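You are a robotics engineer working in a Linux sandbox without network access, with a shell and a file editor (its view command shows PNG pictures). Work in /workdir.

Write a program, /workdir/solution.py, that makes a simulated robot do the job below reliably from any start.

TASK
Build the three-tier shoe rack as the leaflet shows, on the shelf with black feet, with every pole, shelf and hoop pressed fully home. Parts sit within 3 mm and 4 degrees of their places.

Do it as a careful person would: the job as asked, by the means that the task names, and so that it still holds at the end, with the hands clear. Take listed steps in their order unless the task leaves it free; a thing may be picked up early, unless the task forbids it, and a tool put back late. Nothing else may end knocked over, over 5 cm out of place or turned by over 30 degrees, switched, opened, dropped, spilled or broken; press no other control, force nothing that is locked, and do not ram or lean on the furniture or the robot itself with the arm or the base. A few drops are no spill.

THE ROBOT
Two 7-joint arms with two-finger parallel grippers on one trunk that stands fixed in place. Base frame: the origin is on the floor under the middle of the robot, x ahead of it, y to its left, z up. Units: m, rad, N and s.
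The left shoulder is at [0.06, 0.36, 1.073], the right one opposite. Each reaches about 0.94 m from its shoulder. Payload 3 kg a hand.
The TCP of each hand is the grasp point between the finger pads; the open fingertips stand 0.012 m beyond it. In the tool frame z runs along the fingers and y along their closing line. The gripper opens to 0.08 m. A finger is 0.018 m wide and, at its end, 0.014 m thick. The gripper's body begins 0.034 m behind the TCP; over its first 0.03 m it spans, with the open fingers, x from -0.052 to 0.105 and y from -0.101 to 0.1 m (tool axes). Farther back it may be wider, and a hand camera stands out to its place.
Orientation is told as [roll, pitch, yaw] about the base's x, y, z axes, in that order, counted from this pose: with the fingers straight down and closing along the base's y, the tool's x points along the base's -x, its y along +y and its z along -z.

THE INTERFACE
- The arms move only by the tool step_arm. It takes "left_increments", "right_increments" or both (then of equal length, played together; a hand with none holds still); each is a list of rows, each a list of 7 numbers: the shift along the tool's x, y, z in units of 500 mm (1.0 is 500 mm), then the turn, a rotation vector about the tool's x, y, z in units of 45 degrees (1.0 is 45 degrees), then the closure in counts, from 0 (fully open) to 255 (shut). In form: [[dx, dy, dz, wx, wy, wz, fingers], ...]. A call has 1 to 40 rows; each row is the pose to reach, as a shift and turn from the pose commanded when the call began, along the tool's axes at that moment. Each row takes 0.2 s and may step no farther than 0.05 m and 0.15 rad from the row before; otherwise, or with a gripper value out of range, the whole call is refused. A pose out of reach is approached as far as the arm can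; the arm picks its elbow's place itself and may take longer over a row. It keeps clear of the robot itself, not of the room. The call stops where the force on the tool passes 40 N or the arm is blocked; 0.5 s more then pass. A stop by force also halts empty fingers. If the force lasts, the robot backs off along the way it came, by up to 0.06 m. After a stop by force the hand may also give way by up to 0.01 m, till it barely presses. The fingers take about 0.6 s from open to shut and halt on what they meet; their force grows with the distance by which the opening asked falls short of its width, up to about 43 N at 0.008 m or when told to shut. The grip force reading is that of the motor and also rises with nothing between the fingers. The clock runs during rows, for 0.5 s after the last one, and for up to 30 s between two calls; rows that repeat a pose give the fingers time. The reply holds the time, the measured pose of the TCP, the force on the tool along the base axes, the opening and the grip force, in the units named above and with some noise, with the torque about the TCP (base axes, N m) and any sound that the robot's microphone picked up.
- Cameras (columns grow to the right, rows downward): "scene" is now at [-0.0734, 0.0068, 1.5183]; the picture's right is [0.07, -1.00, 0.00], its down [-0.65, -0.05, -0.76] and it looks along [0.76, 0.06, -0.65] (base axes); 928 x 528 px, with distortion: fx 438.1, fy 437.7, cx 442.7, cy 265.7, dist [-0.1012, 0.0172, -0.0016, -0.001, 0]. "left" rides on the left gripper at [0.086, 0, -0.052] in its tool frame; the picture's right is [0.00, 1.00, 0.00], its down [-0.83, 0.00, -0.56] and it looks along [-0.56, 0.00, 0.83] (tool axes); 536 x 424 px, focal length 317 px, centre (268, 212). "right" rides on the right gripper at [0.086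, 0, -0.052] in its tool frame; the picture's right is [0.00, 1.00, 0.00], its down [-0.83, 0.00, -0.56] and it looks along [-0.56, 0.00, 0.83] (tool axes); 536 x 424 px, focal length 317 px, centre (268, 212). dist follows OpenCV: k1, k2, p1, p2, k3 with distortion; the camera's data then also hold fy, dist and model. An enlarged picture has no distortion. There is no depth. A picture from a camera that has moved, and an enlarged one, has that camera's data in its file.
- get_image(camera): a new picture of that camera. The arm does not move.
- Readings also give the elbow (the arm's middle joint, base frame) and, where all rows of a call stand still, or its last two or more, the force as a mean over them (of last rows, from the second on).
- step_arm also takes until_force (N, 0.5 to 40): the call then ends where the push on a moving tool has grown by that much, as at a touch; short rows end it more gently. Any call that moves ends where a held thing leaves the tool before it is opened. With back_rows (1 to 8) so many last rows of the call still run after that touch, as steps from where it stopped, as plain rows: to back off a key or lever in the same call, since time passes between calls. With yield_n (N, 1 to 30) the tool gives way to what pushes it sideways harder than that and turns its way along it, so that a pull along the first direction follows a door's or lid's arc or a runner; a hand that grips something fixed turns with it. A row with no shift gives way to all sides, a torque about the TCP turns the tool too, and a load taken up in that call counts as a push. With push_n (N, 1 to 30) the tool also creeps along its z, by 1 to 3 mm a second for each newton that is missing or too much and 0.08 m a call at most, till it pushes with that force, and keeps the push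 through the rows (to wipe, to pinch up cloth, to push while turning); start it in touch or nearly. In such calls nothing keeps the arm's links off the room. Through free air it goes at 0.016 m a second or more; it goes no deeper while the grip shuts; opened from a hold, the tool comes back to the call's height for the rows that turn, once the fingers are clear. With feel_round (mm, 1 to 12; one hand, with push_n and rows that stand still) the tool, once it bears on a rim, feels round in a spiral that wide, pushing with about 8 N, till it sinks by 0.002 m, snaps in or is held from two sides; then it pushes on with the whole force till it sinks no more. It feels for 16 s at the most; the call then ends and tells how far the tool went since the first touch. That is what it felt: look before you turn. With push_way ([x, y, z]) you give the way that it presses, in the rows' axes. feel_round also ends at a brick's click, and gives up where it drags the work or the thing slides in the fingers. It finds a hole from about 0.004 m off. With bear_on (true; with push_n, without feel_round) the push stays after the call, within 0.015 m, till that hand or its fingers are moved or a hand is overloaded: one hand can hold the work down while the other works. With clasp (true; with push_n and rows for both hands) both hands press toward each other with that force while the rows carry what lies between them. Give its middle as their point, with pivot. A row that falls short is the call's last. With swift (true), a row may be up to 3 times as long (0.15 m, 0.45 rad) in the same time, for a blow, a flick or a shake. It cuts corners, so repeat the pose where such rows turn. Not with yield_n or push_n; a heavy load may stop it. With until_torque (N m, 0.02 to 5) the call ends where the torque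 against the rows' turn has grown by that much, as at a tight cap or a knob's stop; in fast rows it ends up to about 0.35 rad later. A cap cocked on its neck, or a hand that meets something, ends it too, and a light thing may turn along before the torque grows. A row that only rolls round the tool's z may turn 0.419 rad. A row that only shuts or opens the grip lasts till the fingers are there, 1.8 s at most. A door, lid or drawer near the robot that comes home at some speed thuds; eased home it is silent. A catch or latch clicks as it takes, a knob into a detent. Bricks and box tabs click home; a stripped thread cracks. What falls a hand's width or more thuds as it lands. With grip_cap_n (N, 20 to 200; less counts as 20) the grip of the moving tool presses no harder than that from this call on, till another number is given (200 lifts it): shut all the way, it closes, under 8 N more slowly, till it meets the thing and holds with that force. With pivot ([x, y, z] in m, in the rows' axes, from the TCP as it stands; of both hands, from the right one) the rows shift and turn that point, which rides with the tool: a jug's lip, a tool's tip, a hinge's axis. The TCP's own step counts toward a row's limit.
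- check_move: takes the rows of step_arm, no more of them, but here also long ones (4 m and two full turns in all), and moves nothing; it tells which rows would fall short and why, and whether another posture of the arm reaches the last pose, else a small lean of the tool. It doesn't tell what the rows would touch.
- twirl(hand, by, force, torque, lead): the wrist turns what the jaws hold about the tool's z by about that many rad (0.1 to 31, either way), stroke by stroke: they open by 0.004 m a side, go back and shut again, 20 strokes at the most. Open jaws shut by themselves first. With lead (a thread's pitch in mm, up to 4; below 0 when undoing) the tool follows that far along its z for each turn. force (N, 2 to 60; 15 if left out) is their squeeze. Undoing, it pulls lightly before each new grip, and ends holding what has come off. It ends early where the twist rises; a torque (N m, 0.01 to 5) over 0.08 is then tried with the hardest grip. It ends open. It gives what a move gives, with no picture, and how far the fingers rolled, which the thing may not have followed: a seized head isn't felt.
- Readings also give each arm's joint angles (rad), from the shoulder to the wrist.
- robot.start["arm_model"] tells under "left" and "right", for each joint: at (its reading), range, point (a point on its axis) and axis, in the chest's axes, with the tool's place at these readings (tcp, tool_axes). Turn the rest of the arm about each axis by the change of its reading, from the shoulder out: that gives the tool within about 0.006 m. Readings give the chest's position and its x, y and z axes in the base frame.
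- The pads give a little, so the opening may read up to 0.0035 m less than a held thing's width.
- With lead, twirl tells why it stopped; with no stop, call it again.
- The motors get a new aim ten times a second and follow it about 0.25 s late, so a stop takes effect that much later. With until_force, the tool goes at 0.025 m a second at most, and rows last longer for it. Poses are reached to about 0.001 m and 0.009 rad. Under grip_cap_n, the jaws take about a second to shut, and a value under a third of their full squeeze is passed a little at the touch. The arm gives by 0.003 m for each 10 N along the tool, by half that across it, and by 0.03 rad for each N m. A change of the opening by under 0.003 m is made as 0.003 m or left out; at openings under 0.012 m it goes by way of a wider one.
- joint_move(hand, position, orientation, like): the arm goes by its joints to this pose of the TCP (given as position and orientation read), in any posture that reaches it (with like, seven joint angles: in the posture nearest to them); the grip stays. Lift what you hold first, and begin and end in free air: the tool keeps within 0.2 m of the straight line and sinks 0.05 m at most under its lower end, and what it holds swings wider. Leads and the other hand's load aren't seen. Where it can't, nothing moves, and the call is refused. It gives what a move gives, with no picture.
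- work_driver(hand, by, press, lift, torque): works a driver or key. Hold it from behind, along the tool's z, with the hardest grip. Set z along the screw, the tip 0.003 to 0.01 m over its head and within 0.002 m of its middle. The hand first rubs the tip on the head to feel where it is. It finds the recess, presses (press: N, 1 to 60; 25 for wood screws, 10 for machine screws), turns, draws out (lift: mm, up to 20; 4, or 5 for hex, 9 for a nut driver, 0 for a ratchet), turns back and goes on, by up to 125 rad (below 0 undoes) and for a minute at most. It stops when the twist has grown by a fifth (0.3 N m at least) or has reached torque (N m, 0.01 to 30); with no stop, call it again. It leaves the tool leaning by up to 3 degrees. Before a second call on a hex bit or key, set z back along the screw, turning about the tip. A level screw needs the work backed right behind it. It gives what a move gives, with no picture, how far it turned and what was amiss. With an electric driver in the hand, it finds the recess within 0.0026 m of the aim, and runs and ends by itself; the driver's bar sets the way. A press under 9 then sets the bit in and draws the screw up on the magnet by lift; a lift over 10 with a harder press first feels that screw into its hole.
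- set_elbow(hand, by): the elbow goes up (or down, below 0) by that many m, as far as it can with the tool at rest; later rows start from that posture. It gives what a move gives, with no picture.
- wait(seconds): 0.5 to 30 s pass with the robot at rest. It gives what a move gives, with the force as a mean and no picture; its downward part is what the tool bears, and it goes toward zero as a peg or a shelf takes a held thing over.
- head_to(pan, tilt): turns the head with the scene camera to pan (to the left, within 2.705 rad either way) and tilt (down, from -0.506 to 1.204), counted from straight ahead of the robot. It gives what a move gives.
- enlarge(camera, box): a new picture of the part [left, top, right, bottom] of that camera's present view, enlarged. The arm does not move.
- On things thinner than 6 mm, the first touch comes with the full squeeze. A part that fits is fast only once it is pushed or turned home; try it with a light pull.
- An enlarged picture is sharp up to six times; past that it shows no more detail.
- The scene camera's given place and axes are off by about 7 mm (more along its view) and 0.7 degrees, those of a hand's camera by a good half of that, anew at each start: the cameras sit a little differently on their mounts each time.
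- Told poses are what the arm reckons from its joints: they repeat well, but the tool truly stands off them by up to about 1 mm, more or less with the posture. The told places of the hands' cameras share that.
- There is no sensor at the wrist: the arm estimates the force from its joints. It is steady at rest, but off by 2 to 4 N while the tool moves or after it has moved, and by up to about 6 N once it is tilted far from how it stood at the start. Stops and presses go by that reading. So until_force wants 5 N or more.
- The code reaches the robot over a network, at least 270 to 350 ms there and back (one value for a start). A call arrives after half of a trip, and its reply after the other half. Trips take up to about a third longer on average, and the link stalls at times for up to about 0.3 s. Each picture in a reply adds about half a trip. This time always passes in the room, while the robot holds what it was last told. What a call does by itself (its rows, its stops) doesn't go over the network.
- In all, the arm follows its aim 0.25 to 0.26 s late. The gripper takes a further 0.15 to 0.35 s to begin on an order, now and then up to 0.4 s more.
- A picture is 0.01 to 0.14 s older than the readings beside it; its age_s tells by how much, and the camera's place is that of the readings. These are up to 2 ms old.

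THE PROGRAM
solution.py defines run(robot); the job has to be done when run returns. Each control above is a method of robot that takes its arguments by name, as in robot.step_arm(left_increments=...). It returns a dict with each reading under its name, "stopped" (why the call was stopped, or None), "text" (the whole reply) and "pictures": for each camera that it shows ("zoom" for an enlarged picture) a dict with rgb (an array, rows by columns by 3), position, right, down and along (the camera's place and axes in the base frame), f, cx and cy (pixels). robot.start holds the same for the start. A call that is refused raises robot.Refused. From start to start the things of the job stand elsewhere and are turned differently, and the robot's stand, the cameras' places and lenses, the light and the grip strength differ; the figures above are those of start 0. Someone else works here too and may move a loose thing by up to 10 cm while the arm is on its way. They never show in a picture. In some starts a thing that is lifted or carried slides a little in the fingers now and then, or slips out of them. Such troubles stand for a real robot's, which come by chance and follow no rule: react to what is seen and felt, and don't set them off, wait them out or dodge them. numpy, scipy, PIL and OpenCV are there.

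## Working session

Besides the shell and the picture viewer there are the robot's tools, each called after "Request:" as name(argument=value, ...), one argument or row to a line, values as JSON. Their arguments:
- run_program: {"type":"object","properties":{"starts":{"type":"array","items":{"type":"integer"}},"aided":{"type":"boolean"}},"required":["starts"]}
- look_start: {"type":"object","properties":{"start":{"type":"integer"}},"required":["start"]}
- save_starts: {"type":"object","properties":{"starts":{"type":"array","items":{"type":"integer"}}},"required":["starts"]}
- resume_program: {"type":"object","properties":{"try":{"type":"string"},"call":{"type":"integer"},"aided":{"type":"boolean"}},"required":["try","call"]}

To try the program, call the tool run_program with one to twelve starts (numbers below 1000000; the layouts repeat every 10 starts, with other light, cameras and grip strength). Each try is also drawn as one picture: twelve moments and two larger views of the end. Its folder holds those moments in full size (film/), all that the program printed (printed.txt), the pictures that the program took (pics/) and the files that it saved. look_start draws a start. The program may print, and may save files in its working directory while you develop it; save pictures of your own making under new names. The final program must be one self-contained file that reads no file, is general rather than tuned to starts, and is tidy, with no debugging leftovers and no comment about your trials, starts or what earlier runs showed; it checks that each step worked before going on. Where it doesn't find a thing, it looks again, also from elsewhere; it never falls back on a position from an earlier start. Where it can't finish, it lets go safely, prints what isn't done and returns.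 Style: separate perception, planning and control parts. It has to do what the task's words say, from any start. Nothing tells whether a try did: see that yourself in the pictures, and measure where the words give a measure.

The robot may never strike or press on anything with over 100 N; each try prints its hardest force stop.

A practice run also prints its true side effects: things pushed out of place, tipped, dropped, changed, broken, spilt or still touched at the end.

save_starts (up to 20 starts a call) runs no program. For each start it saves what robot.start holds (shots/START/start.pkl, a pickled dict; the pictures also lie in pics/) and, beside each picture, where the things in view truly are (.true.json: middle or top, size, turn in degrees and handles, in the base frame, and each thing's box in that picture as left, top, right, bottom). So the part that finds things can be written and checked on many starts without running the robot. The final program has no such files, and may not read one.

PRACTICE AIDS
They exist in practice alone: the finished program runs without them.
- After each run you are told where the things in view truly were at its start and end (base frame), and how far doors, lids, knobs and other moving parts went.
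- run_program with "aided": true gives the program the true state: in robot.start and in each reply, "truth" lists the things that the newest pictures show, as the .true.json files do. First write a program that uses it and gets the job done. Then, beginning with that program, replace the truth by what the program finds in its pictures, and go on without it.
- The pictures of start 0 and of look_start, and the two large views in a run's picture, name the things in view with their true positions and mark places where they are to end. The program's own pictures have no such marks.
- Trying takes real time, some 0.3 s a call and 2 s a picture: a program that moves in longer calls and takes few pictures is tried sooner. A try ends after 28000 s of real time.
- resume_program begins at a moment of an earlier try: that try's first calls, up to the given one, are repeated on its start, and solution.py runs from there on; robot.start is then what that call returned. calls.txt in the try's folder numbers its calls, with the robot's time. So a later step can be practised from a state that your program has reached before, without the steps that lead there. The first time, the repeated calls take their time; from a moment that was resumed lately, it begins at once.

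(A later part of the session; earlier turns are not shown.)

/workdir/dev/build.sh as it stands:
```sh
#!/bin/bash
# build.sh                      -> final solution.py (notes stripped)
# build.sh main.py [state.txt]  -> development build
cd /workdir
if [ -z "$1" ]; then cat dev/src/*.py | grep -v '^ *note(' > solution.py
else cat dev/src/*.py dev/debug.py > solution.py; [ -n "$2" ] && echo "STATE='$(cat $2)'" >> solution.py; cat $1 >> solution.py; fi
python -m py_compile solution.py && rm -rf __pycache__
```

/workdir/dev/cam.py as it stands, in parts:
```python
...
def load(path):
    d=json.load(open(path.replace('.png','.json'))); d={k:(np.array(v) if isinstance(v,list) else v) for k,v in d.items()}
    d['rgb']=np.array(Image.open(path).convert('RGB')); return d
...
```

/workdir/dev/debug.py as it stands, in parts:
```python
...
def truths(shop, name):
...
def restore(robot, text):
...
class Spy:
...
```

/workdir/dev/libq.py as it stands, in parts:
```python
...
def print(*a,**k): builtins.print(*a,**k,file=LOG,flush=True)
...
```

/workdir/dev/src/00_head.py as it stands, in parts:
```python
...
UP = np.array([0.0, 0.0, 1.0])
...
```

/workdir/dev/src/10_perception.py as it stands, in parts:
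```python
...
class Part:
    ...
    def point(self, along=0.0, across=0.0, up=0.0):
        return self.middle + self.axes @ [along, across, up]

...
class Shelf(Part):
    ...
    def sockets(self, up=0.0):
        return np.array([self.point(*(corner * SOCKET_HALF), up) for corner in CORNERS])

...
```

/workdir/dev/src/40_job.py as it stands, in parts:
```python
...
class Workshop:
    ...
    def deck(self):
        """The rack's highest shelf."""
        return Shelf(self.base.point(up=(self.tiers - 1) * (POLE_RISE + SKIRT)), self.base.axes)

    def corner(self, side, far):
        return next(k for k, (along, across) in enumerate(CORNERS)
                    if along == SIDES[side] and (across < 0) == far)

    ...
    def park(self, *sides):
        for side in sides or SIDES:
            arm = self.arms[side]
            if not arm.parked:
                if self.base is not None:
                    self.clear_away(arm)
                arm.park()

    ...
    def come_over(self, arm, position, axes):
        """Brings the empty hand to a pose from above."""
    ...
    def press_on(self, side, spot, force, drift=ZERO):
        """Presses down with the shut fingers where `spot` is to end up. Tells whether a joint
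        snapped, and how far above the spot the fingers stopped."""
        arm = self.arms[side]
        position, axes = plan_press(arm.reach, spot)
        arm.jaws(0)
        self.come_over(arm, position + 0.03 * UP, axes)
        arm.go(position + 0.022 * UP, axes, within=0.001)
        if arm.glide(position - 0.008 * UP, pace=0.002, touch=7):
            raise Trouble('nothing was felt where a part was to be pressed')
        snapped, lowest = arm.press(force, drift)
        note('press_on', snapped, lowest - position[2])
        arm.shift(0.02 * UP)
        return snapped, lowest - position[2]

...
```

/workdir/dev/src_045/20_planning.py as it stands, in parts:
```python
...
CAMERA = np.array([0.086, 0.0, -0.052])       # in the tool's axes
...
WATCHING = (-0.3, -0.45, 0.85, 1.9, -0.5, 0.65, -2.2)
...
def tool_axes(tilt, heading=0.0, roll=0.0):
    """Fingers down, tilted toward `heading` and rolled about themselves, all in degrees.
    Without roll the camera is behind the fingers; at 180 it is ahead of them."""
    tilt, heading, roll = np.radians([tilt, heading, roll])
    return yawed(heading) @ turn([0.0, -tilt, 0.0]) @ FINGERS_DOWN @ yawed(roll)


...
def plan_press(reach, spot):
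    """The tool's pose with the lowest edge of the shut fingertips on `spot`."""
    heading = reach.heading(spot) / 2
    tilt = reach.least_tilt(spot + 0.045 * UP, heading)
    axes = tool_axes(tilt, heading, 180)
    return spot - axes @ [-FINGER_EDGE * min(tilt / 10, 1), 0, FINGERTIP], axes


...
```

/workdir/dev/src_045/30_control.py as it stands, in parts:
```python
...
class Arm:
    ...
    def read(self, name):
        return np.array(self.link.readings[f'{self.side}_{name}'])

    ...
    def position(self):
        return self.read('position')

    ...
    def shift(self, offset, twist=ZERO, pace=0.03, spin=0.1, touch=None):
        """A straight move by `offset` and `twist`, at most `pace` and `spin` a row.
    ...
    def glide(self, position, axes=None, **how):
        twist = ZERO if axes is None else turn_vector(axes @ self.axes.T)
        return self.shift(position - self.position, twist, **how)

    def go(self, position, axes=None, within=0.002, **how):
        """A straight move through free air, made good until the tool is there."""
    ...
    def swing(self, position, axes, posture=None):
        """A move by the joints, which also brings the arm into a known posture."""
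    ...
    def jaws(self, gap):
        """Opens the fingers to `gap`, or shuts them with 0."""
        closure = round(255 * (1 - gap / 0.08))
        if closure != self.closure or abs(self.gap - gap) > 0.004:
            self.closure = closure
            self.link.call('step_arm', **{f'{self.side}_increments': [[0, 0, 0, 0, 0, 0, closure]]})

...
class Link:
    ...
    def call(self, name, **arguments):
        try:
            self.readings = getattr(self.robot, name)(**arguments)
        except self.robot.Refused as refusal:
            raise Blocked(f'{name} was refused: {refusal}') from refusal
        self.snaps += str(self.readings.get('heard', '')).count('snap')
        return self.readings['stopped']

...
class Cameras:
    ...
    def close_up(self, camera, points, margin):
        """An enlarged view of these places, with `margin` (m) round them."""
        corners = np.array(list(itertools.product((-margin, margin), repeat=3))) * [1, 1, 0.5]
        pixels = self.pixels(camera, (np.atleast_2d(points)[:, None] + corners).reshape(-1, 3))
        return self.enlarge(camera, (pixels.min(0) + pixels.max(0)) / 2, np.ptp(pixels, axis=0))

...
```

```bash
cd /workdir; grep -h -o "'heard': [^}]*" runs/*/log.txt | sort | uniq -c
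```

```text
    357 'heard': 'snap'
      2 'heard': 'thud'
      1 'heard': 'thud, thud'
      1 'heard': 'thud, thud, thud'
```

```bash
cd /workdir; ls start0/pics shots/0/pics 2>/dev/null | head -30; f=$(ls shots/*/pics/*scene*.true.json | head -1); python -c "
import json,sys
d=json.load(open('$f'))
print(type(d), list(d)[:10] if isinstance(d,dict) else len(d))
th=d['things'] if isinstance(d,dict) else d
for t in th[:5]+th[-6:]: print(t)
for k,v in (d.items() if isinstance(d,dict) else []):
    if k!='things': print(k,str(v)[:900])
"
```

```text
shots/0/pics:
000_left.json
000_left.png
000_left.true.json
000_right.json
000_right.png
000_right.true.json
000_scene.json
000_scene.png
000_scene.true.json

start0/pics:
000_left.json
000_left.png
000_right.json
000_right.png
000_scene.json
000_scene.png
<class 'dict'> ['time_s', 'things']
{'name': 'footed shelf', 'centre': [0.791, -0.029, 0.76], 'size': [0.508, 0.203, 0.039], 'yaw': -93.0, 'tilt': 0, 'foot_top_z': [0.74, 0.779], 'box': [376, 237, 582, 317]}
{'name': 'grid shelf', 'centre': [0.827, 0.433, 0.787], 'size': [0.505, 0.2, 0.036], 'yaw': -2.0, 'tilt': 0, 'foot_top_z': [0.769, 0.805], 'box': [231, 193, 365, 324]}
{'name': 'wood-topped shelf', 'centre': [0.844, -0.513, 0.788], 'size': [0.505, 0.2, 0.039], 'yaw': 0.0, 'tilt': 0, 'foot_top_z': [0.769, 0.808], 'box': [617, 226, 739, 344]}
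{'name': 'copper pole', 'centre': [0.605, 0.271, 0.834], 'size': [0.023, 0.022, 0.188], 'yaw': -90.0, 'tilt': 0, 'foot_top_z': [0.74, 0.928], 'box': [334, 261, 353, 321]}
{'name': 'copper pole', 'centre': [0.66, 0.271, 0.834], 'size': [0.023, 0.022, 0.188], 'yaw': -90.0, 'tilt': 0, 'foot_top_z': [0.74, 0.928], 'box': [341, 245, 359, 303]}
{'name': 'copper pole', 'centre': [0.757, -0.346, 0.834], 'size': [0.023, 0.022, 0.188], 'yaw': -87.0, 'tilt': 0, 'foot_top_z': [0.74, 0.928], 'box': [601, 234, 627, 291]}
{'name': 'copper pole', 'centre': [0.812, -0.343, 0.834], 'size': [0.023, 0.022, 0.188], 'yaw': -87.0, 'tilt': 0, 'foot_top_z': [0.74, 0.928], 'box': [596, 226, 619, 276]}
{'name': 'copper hoop', 'centre': [0.93, 0.272, 0.802], 'size': [0.023, 0.2, 0.101], 'yaw': -90.0, 'tilt': 0, 'foot_top_z': [0.752, 0.853], 'box': [365, 208, 385, 256]}
{'name': 'copper hoop', 'centre': [0.972, -0.333, 0.802], 'size': [0.023, 0.2, 0.101], 'yaw': -87.0, 'tilt': 0, 'foot_top_z': [0.752, 0.853], 'box': [574, 200, 600, 259]}
{'name': 'drying block', 'centre': [0.81, 0.272, 0.754], 'size': [0.042, 0.47, 0.028], 'yaw': -90.0, 'tilt': 0, 'foot_top_z': [0.74, 0.768], 'box': [338, 212, 390, 335]}
{'name': 'drying rest', 'centre': [0.827, 0.433, 0.762], 'size': [0.208, 0.322, 0.045], 'yaw': -92.0, 'tilt': 0, 'foot_top_z': [0.74, 0.785], 'box': [249, 214, 363, 306]}
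time_s 0.0
```

View /workdir/runs/046_start32/film.png

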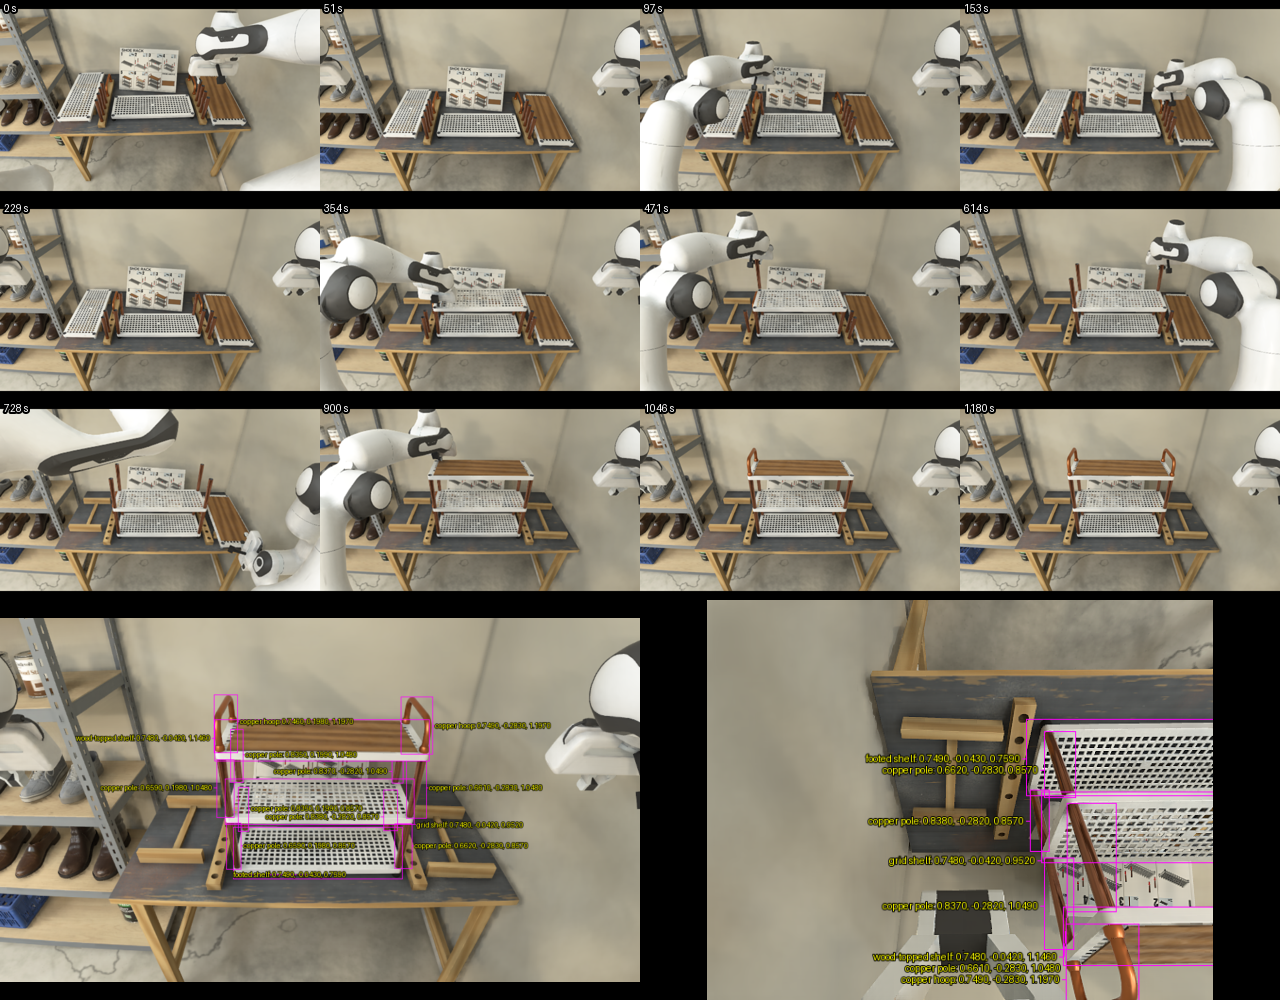

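```bash
cd /workdir; sed -i 's/if arm.glide(position - 0.008 \* UP, pace=0.002, touch=7):/if arm.glide(position - 0.016 * UP, pace=0.002, touch=7):/' dev/src/40_job.py; grep -n "SAVED shelf1" runs/046_start32/log.txt; cat > dev/m4.py <<'EOF'

def run(robot):
    shop = restore(Spy(robot), STATE); deck = shop.deck()
    def both(spots, force):
        for side, spot in spots.items():
            arm = shop.arms[side]; position, axes = plan_press(arm.reach, spot); arm.jaws(0)
            shop.come_over(arm, position + 0.03 * UP, axes); arm.go(position + 0.02 * UP, axes, within=0.001)
            arm.glide(position - 0.012 * UP, pace=0.002, touch=7)
        idle = {s: shop.arms[s].read('force')[2] for s in spots}; total = {s: 0 for s in spots}
        for _ in range(16):
            for s in spots:
                arm = shop.arms[s]
                if arm.read('force')[2] - idle[s] < force:
                    arm.shift(-0.0025 * UP, pace=0.002, touch=30)
            print('  ', [(s, round(float(shop.arms[s].read('force')[2] - idle[s]), 1), shop.arms[s].position[2]) for s in spots], shop.link.readings.get('heard'))
            if all(shop.arms[s].read('force')[2] - idle[s] >= force for s in spots): break
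        shop.link.call('wait', seconds=2.0); print('snaps', shop.link.snaps)
        for s in spots: shop.arms[s].shift(0.035 * UP, pace=0.004)
        shop.park(); truths(shop, 'after')
    both({'left': deck.point(0.0)}, 33)
    both({'left': deck.point(0.2), 'right': deck.point(-0.2)}, 33)
    both({'left': deck.point(0.222, 0.072), 'right': deck.point(-0.222, -0.072)}, 33)
    both({'left': deck.point(0.222, -0.072), 'right': deck.point(-0.222, 0.072)}, 33)
    arm = shop.arms['left']
    for p in (deck.sockets()[shop.corner('left', False)],):
        axes = tool_axes(75, 0, 180); arm.swing(p + [-0.13, -0.05, -0.035] - axes @ CAMERA + [-0.06, 0, 0], axes, WATCHING)
        shop.cameras.close_up('left', [p - 0.02 * UP], 0.03)
    shop.park()
EOF
dev/build.sh dev/m4.py runs/046_start32/state_shelf1.txt
```

```text
344:# 281 SAVED shelf1 real 522
```

```bash
cd /workdir; cat dev/m4.py; cat dev/build.sh; wc -l dev/src/*
```

```text
def run(robot):
    shop = restore(Spy(robot), STATE); deck = shop.deck()
    def both(spots, force):
        for side, spot in spots.items():
            arm = shop.arms[side]; position, axes = plan_press(arm.reach, spot); arm.jaws(0)
            shop.come_over(arm, position + 0.03 * UP, axes); arm.go(position + 0.02 * UP, axes, within=0.001)
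            arm.glide(position - 0.012 * UP, pace=0.002, touch=7)
        idle = {s: shop.arms[s].read('force')[2] for s in spots}; total = {s: 0 for s in spots}
        for _ in range(16):
            for s in spots:
                arm = shop.arms[s]
                if arm.read('force')[2] - idle[s] < force:
                    arm.shift(-0.0025 * UP, pace=0.002, touch=30)
            print('  ', [(s, round(float(shop.arms[s].read('force')[2] - idle[s]), 1), shop.arms[s].position[2]) for s in spots], shop.link.readings.get('heard'))
            if all(shop.arms[s].read('force')[2] - idle[s] >= force for s in spots): break
        shop.link.call('wait', seconds=2.0); print('snaps', shop.link.snaps)
        for s in spots: shop.arms[s].shift(0.035 * UP, pace=0.004)
        shop.park(); truths(shop, 'after')
    both({'left': deck.point(0.0)}, 33)
    both({'left': deck.point(0.2), 'right': deck.point(-0.2)}, 33)
    both({'left': deck.point(0.222, 0.072), 'right': deck.point(-0.222, -0.072)}, 33)
    both({'left': deck.point(0.222, -0.072), 'right': deck.point(-0.222, 0.072)}, 33)
    arm = shop.arms['left']
    for p in (deck.sockets()[shop.corner('left', False)],):
        axes = tool_axes(75, 0, 180); arm.swing(p + [-0.13, -0.05, -0.035] - axes @ CAMERA + [-0.06, 0, 0], axes, WATCHING)
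        shop.cameras.close_up('left', [p - 0.02 * UP], 0.03)
    shop.park()
#!/bin/bash
# build.sh                      -> final solution.py (notes stripped)
# build.sh main.py [state.txt]  -> development build
cd /workdir
if [ -z "$1" ]; then cat dev/src/*.py | grep -v '^ *note(' > solution.py
else cat dev/src/*.py dev/debug.py > solution.py; [ -n "$2" ] && echo "STATE='$(cat $2)'" >> solution.py; cat $1 >> solution.py; fi
python -m py_compile solution.py && rm -rf __pycache__
   78 dev/src/00_head.py
  601 dev/src/10_perception.py
  202 dev/src/20_planning.py
  214 dev/src/30_control.py
  246 dev/src/40_job.py
  134 dev/src/50_poles.py
  193 dev/src/60_shelves.py
  150 dev/src/70_hoops.py
   28 dev/src/90_run.py
 1846 total
```

Request:
resume_program(
  try="046_start32",
  call=281,
  aided=true,
)

```text
start 32: the program crashed; ended at 533 s after 49 calls; force stops 1, the hardest at 40 N; side effects: sr middle is still touched; picture: runs/047_start32/film.png
truly, at the start (base frame, m): footed shelf middle [0.75, -0.043, 0.76], turned -90.0 degrees; grid shelf middle [0.866, 0.423, 0.787], turned 1.0 degrees; wood-topped shelf middle [0.808, -0.489, 0.788], turned -3.0 degrees; copper pole middle [0.628, 0.261, 0.834], turned -89.0 degrees; copper pole middle [0.683, 0.261, 0.834], turned -89.0 degrees; copper pole middle [0.738, 0.262, 0.834], turned -89.0 degrees; copper pole middle [0.793, 0.263, 0.834], turned -89.0 degrees; copper pole middle [0.63, -0.34, 0.834], turned -90.0 degrees; copper pole middle [0.685, -0.34, 0.834], turned -90.0 degrees; copper pole middle [0.74, -0.34, 0.834], turned -90.0 degrees; copper pole middle [0.795, -0.34, 0.834], turned -90.0 degrees; copper hoop middle [0.953, 0.264, 0.802], turned -89.0 degrees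; copper hoop middle [0.955, -0.34, 0.802], turned -90.0 degrees
truly, at the end (base frame, m): footed shelf middle [0.749, -0.043, 0.759], turned -90.0 degrees; grid shelf middle [0.751, -0.043, 0.952], turned -90.0 degrees; wood-topped shelf middle [0.808, -0.489, 0.788], turned -3.0 degrees; copper pole middle [0.628, 0.261, 0.834], turned -89.0 degrees; copper pole middle [0.683, 0.261, 0.834], turned -89.0 degrees; copper pole middle [0.661, 0.197, 0.857], turned -97.0 degrees; copper pole middle [0.837, 0.198, 0.857], turned -119.0 degrees; copper pole middle [0.63, -0.34, 0.834], turned -90.0 degrees; copper pole middle [0.685, -0.34, 0.834], turned -90.0 degrees; copper pole middle [0.664, -0.284, 0.857], turned -86.0 degrees; copper pole middle [0.84, -0.283, 0.857], turned -87.0 degrees; copper hoop middle [0.953, 0.264, 0.802], turned -89.0 degrees; copper hoop middle [0.955, -0.34, 0.802], turned -90.0 degrees; drying block middle [0.835, -0.34, 0.754], turned -90.0 degrees; drying block middle [0.833, 0.263, 0.754], turned -89.0 degrees; drying rest middle [0.808, -0.489, 0.762], turned -93.0 degrees
   [('left', 4.3, np.float64(0.9829))] None
   [('left', 6.7, np.float64(0.9829))] None
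   [('left', 10.8, np.float64(0.9829))] None
   [('left', 13.5, np.float64(0.9829))] None
   [('left', 17.6, np.float64(0.9829))] None
   [('left', 20.4, np.float64(0.9829))] None
   [('left', 24.3, np.float64(0.9829))] None
   [('left', 27.1, np.float64(0.9829))] None
   [('left', 30.9, np.float64(0.9829))] None
   [('left', 33.4, np.float64(0.9829))] None
snaps 0
   [('left', 2.8, np.float64(0.9821)), ('right', 2.6, np.float64(0.9825))] None
   [('left', 7.3, np.float64(0.9821)), ('right', 7.3, np.float64(0.9825))] None
   [('left', 10.4, np.float64(0.9822)), ('right', 10.0, np.float64(0.9825))] None
   [('left', 14.5, np.float64(0.9823)), ('right', 14.9, np.float64(0.9825))] None
   [('left', 17.5, np.float64(0.9822)), ('right', 17.8, np.float64(0.9825))] None
   [('left', 21.8, np.float64(0.9822)), ('right', 22.3, np.float64(0.9824))] None
   [('left', 24.7, np.float64(0.9822)), ('right', 25.3, np.float64(0.9825))] None
   [('left', 29.0, np.float64(0.9822)), ('right', 30.0, np.float64(0.9825))] None
   [('left', 31.9, np.float64(0.9822)), ('right', 32.7, np.float64(0.9825))] None
   [('left', 36.2, np.float64(0.9822)), ('right', 37.3, np.float64(0.9825))] None
snaps 0
Traceback (most recent call last):
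  File "solution.py", line 1957, in run
    both({'left': deck.point(0.2), 'right': deck.point(-0.2)}, 33)
    ~~~~^^^^^^^^^^^^^^^^^^^^^^^^^^^^^^^^^^^^^^^^^^^^^^^^^^^^^^^^^^
  File "solution.py", line 1954, in both
    for s in spots: shop.arms[s].shift(0.035 * UP, pace=0.004)
                    ~~~~~~~~~~~~~~~~~~^^^^^^^^^^^^^^^^^^^^^^^^
  File "solution.py", line 940, in shift
    raise Blocked(f'the {self.side} arm was stopped')
<run_path>.Blocked: the left arm was stopped
```

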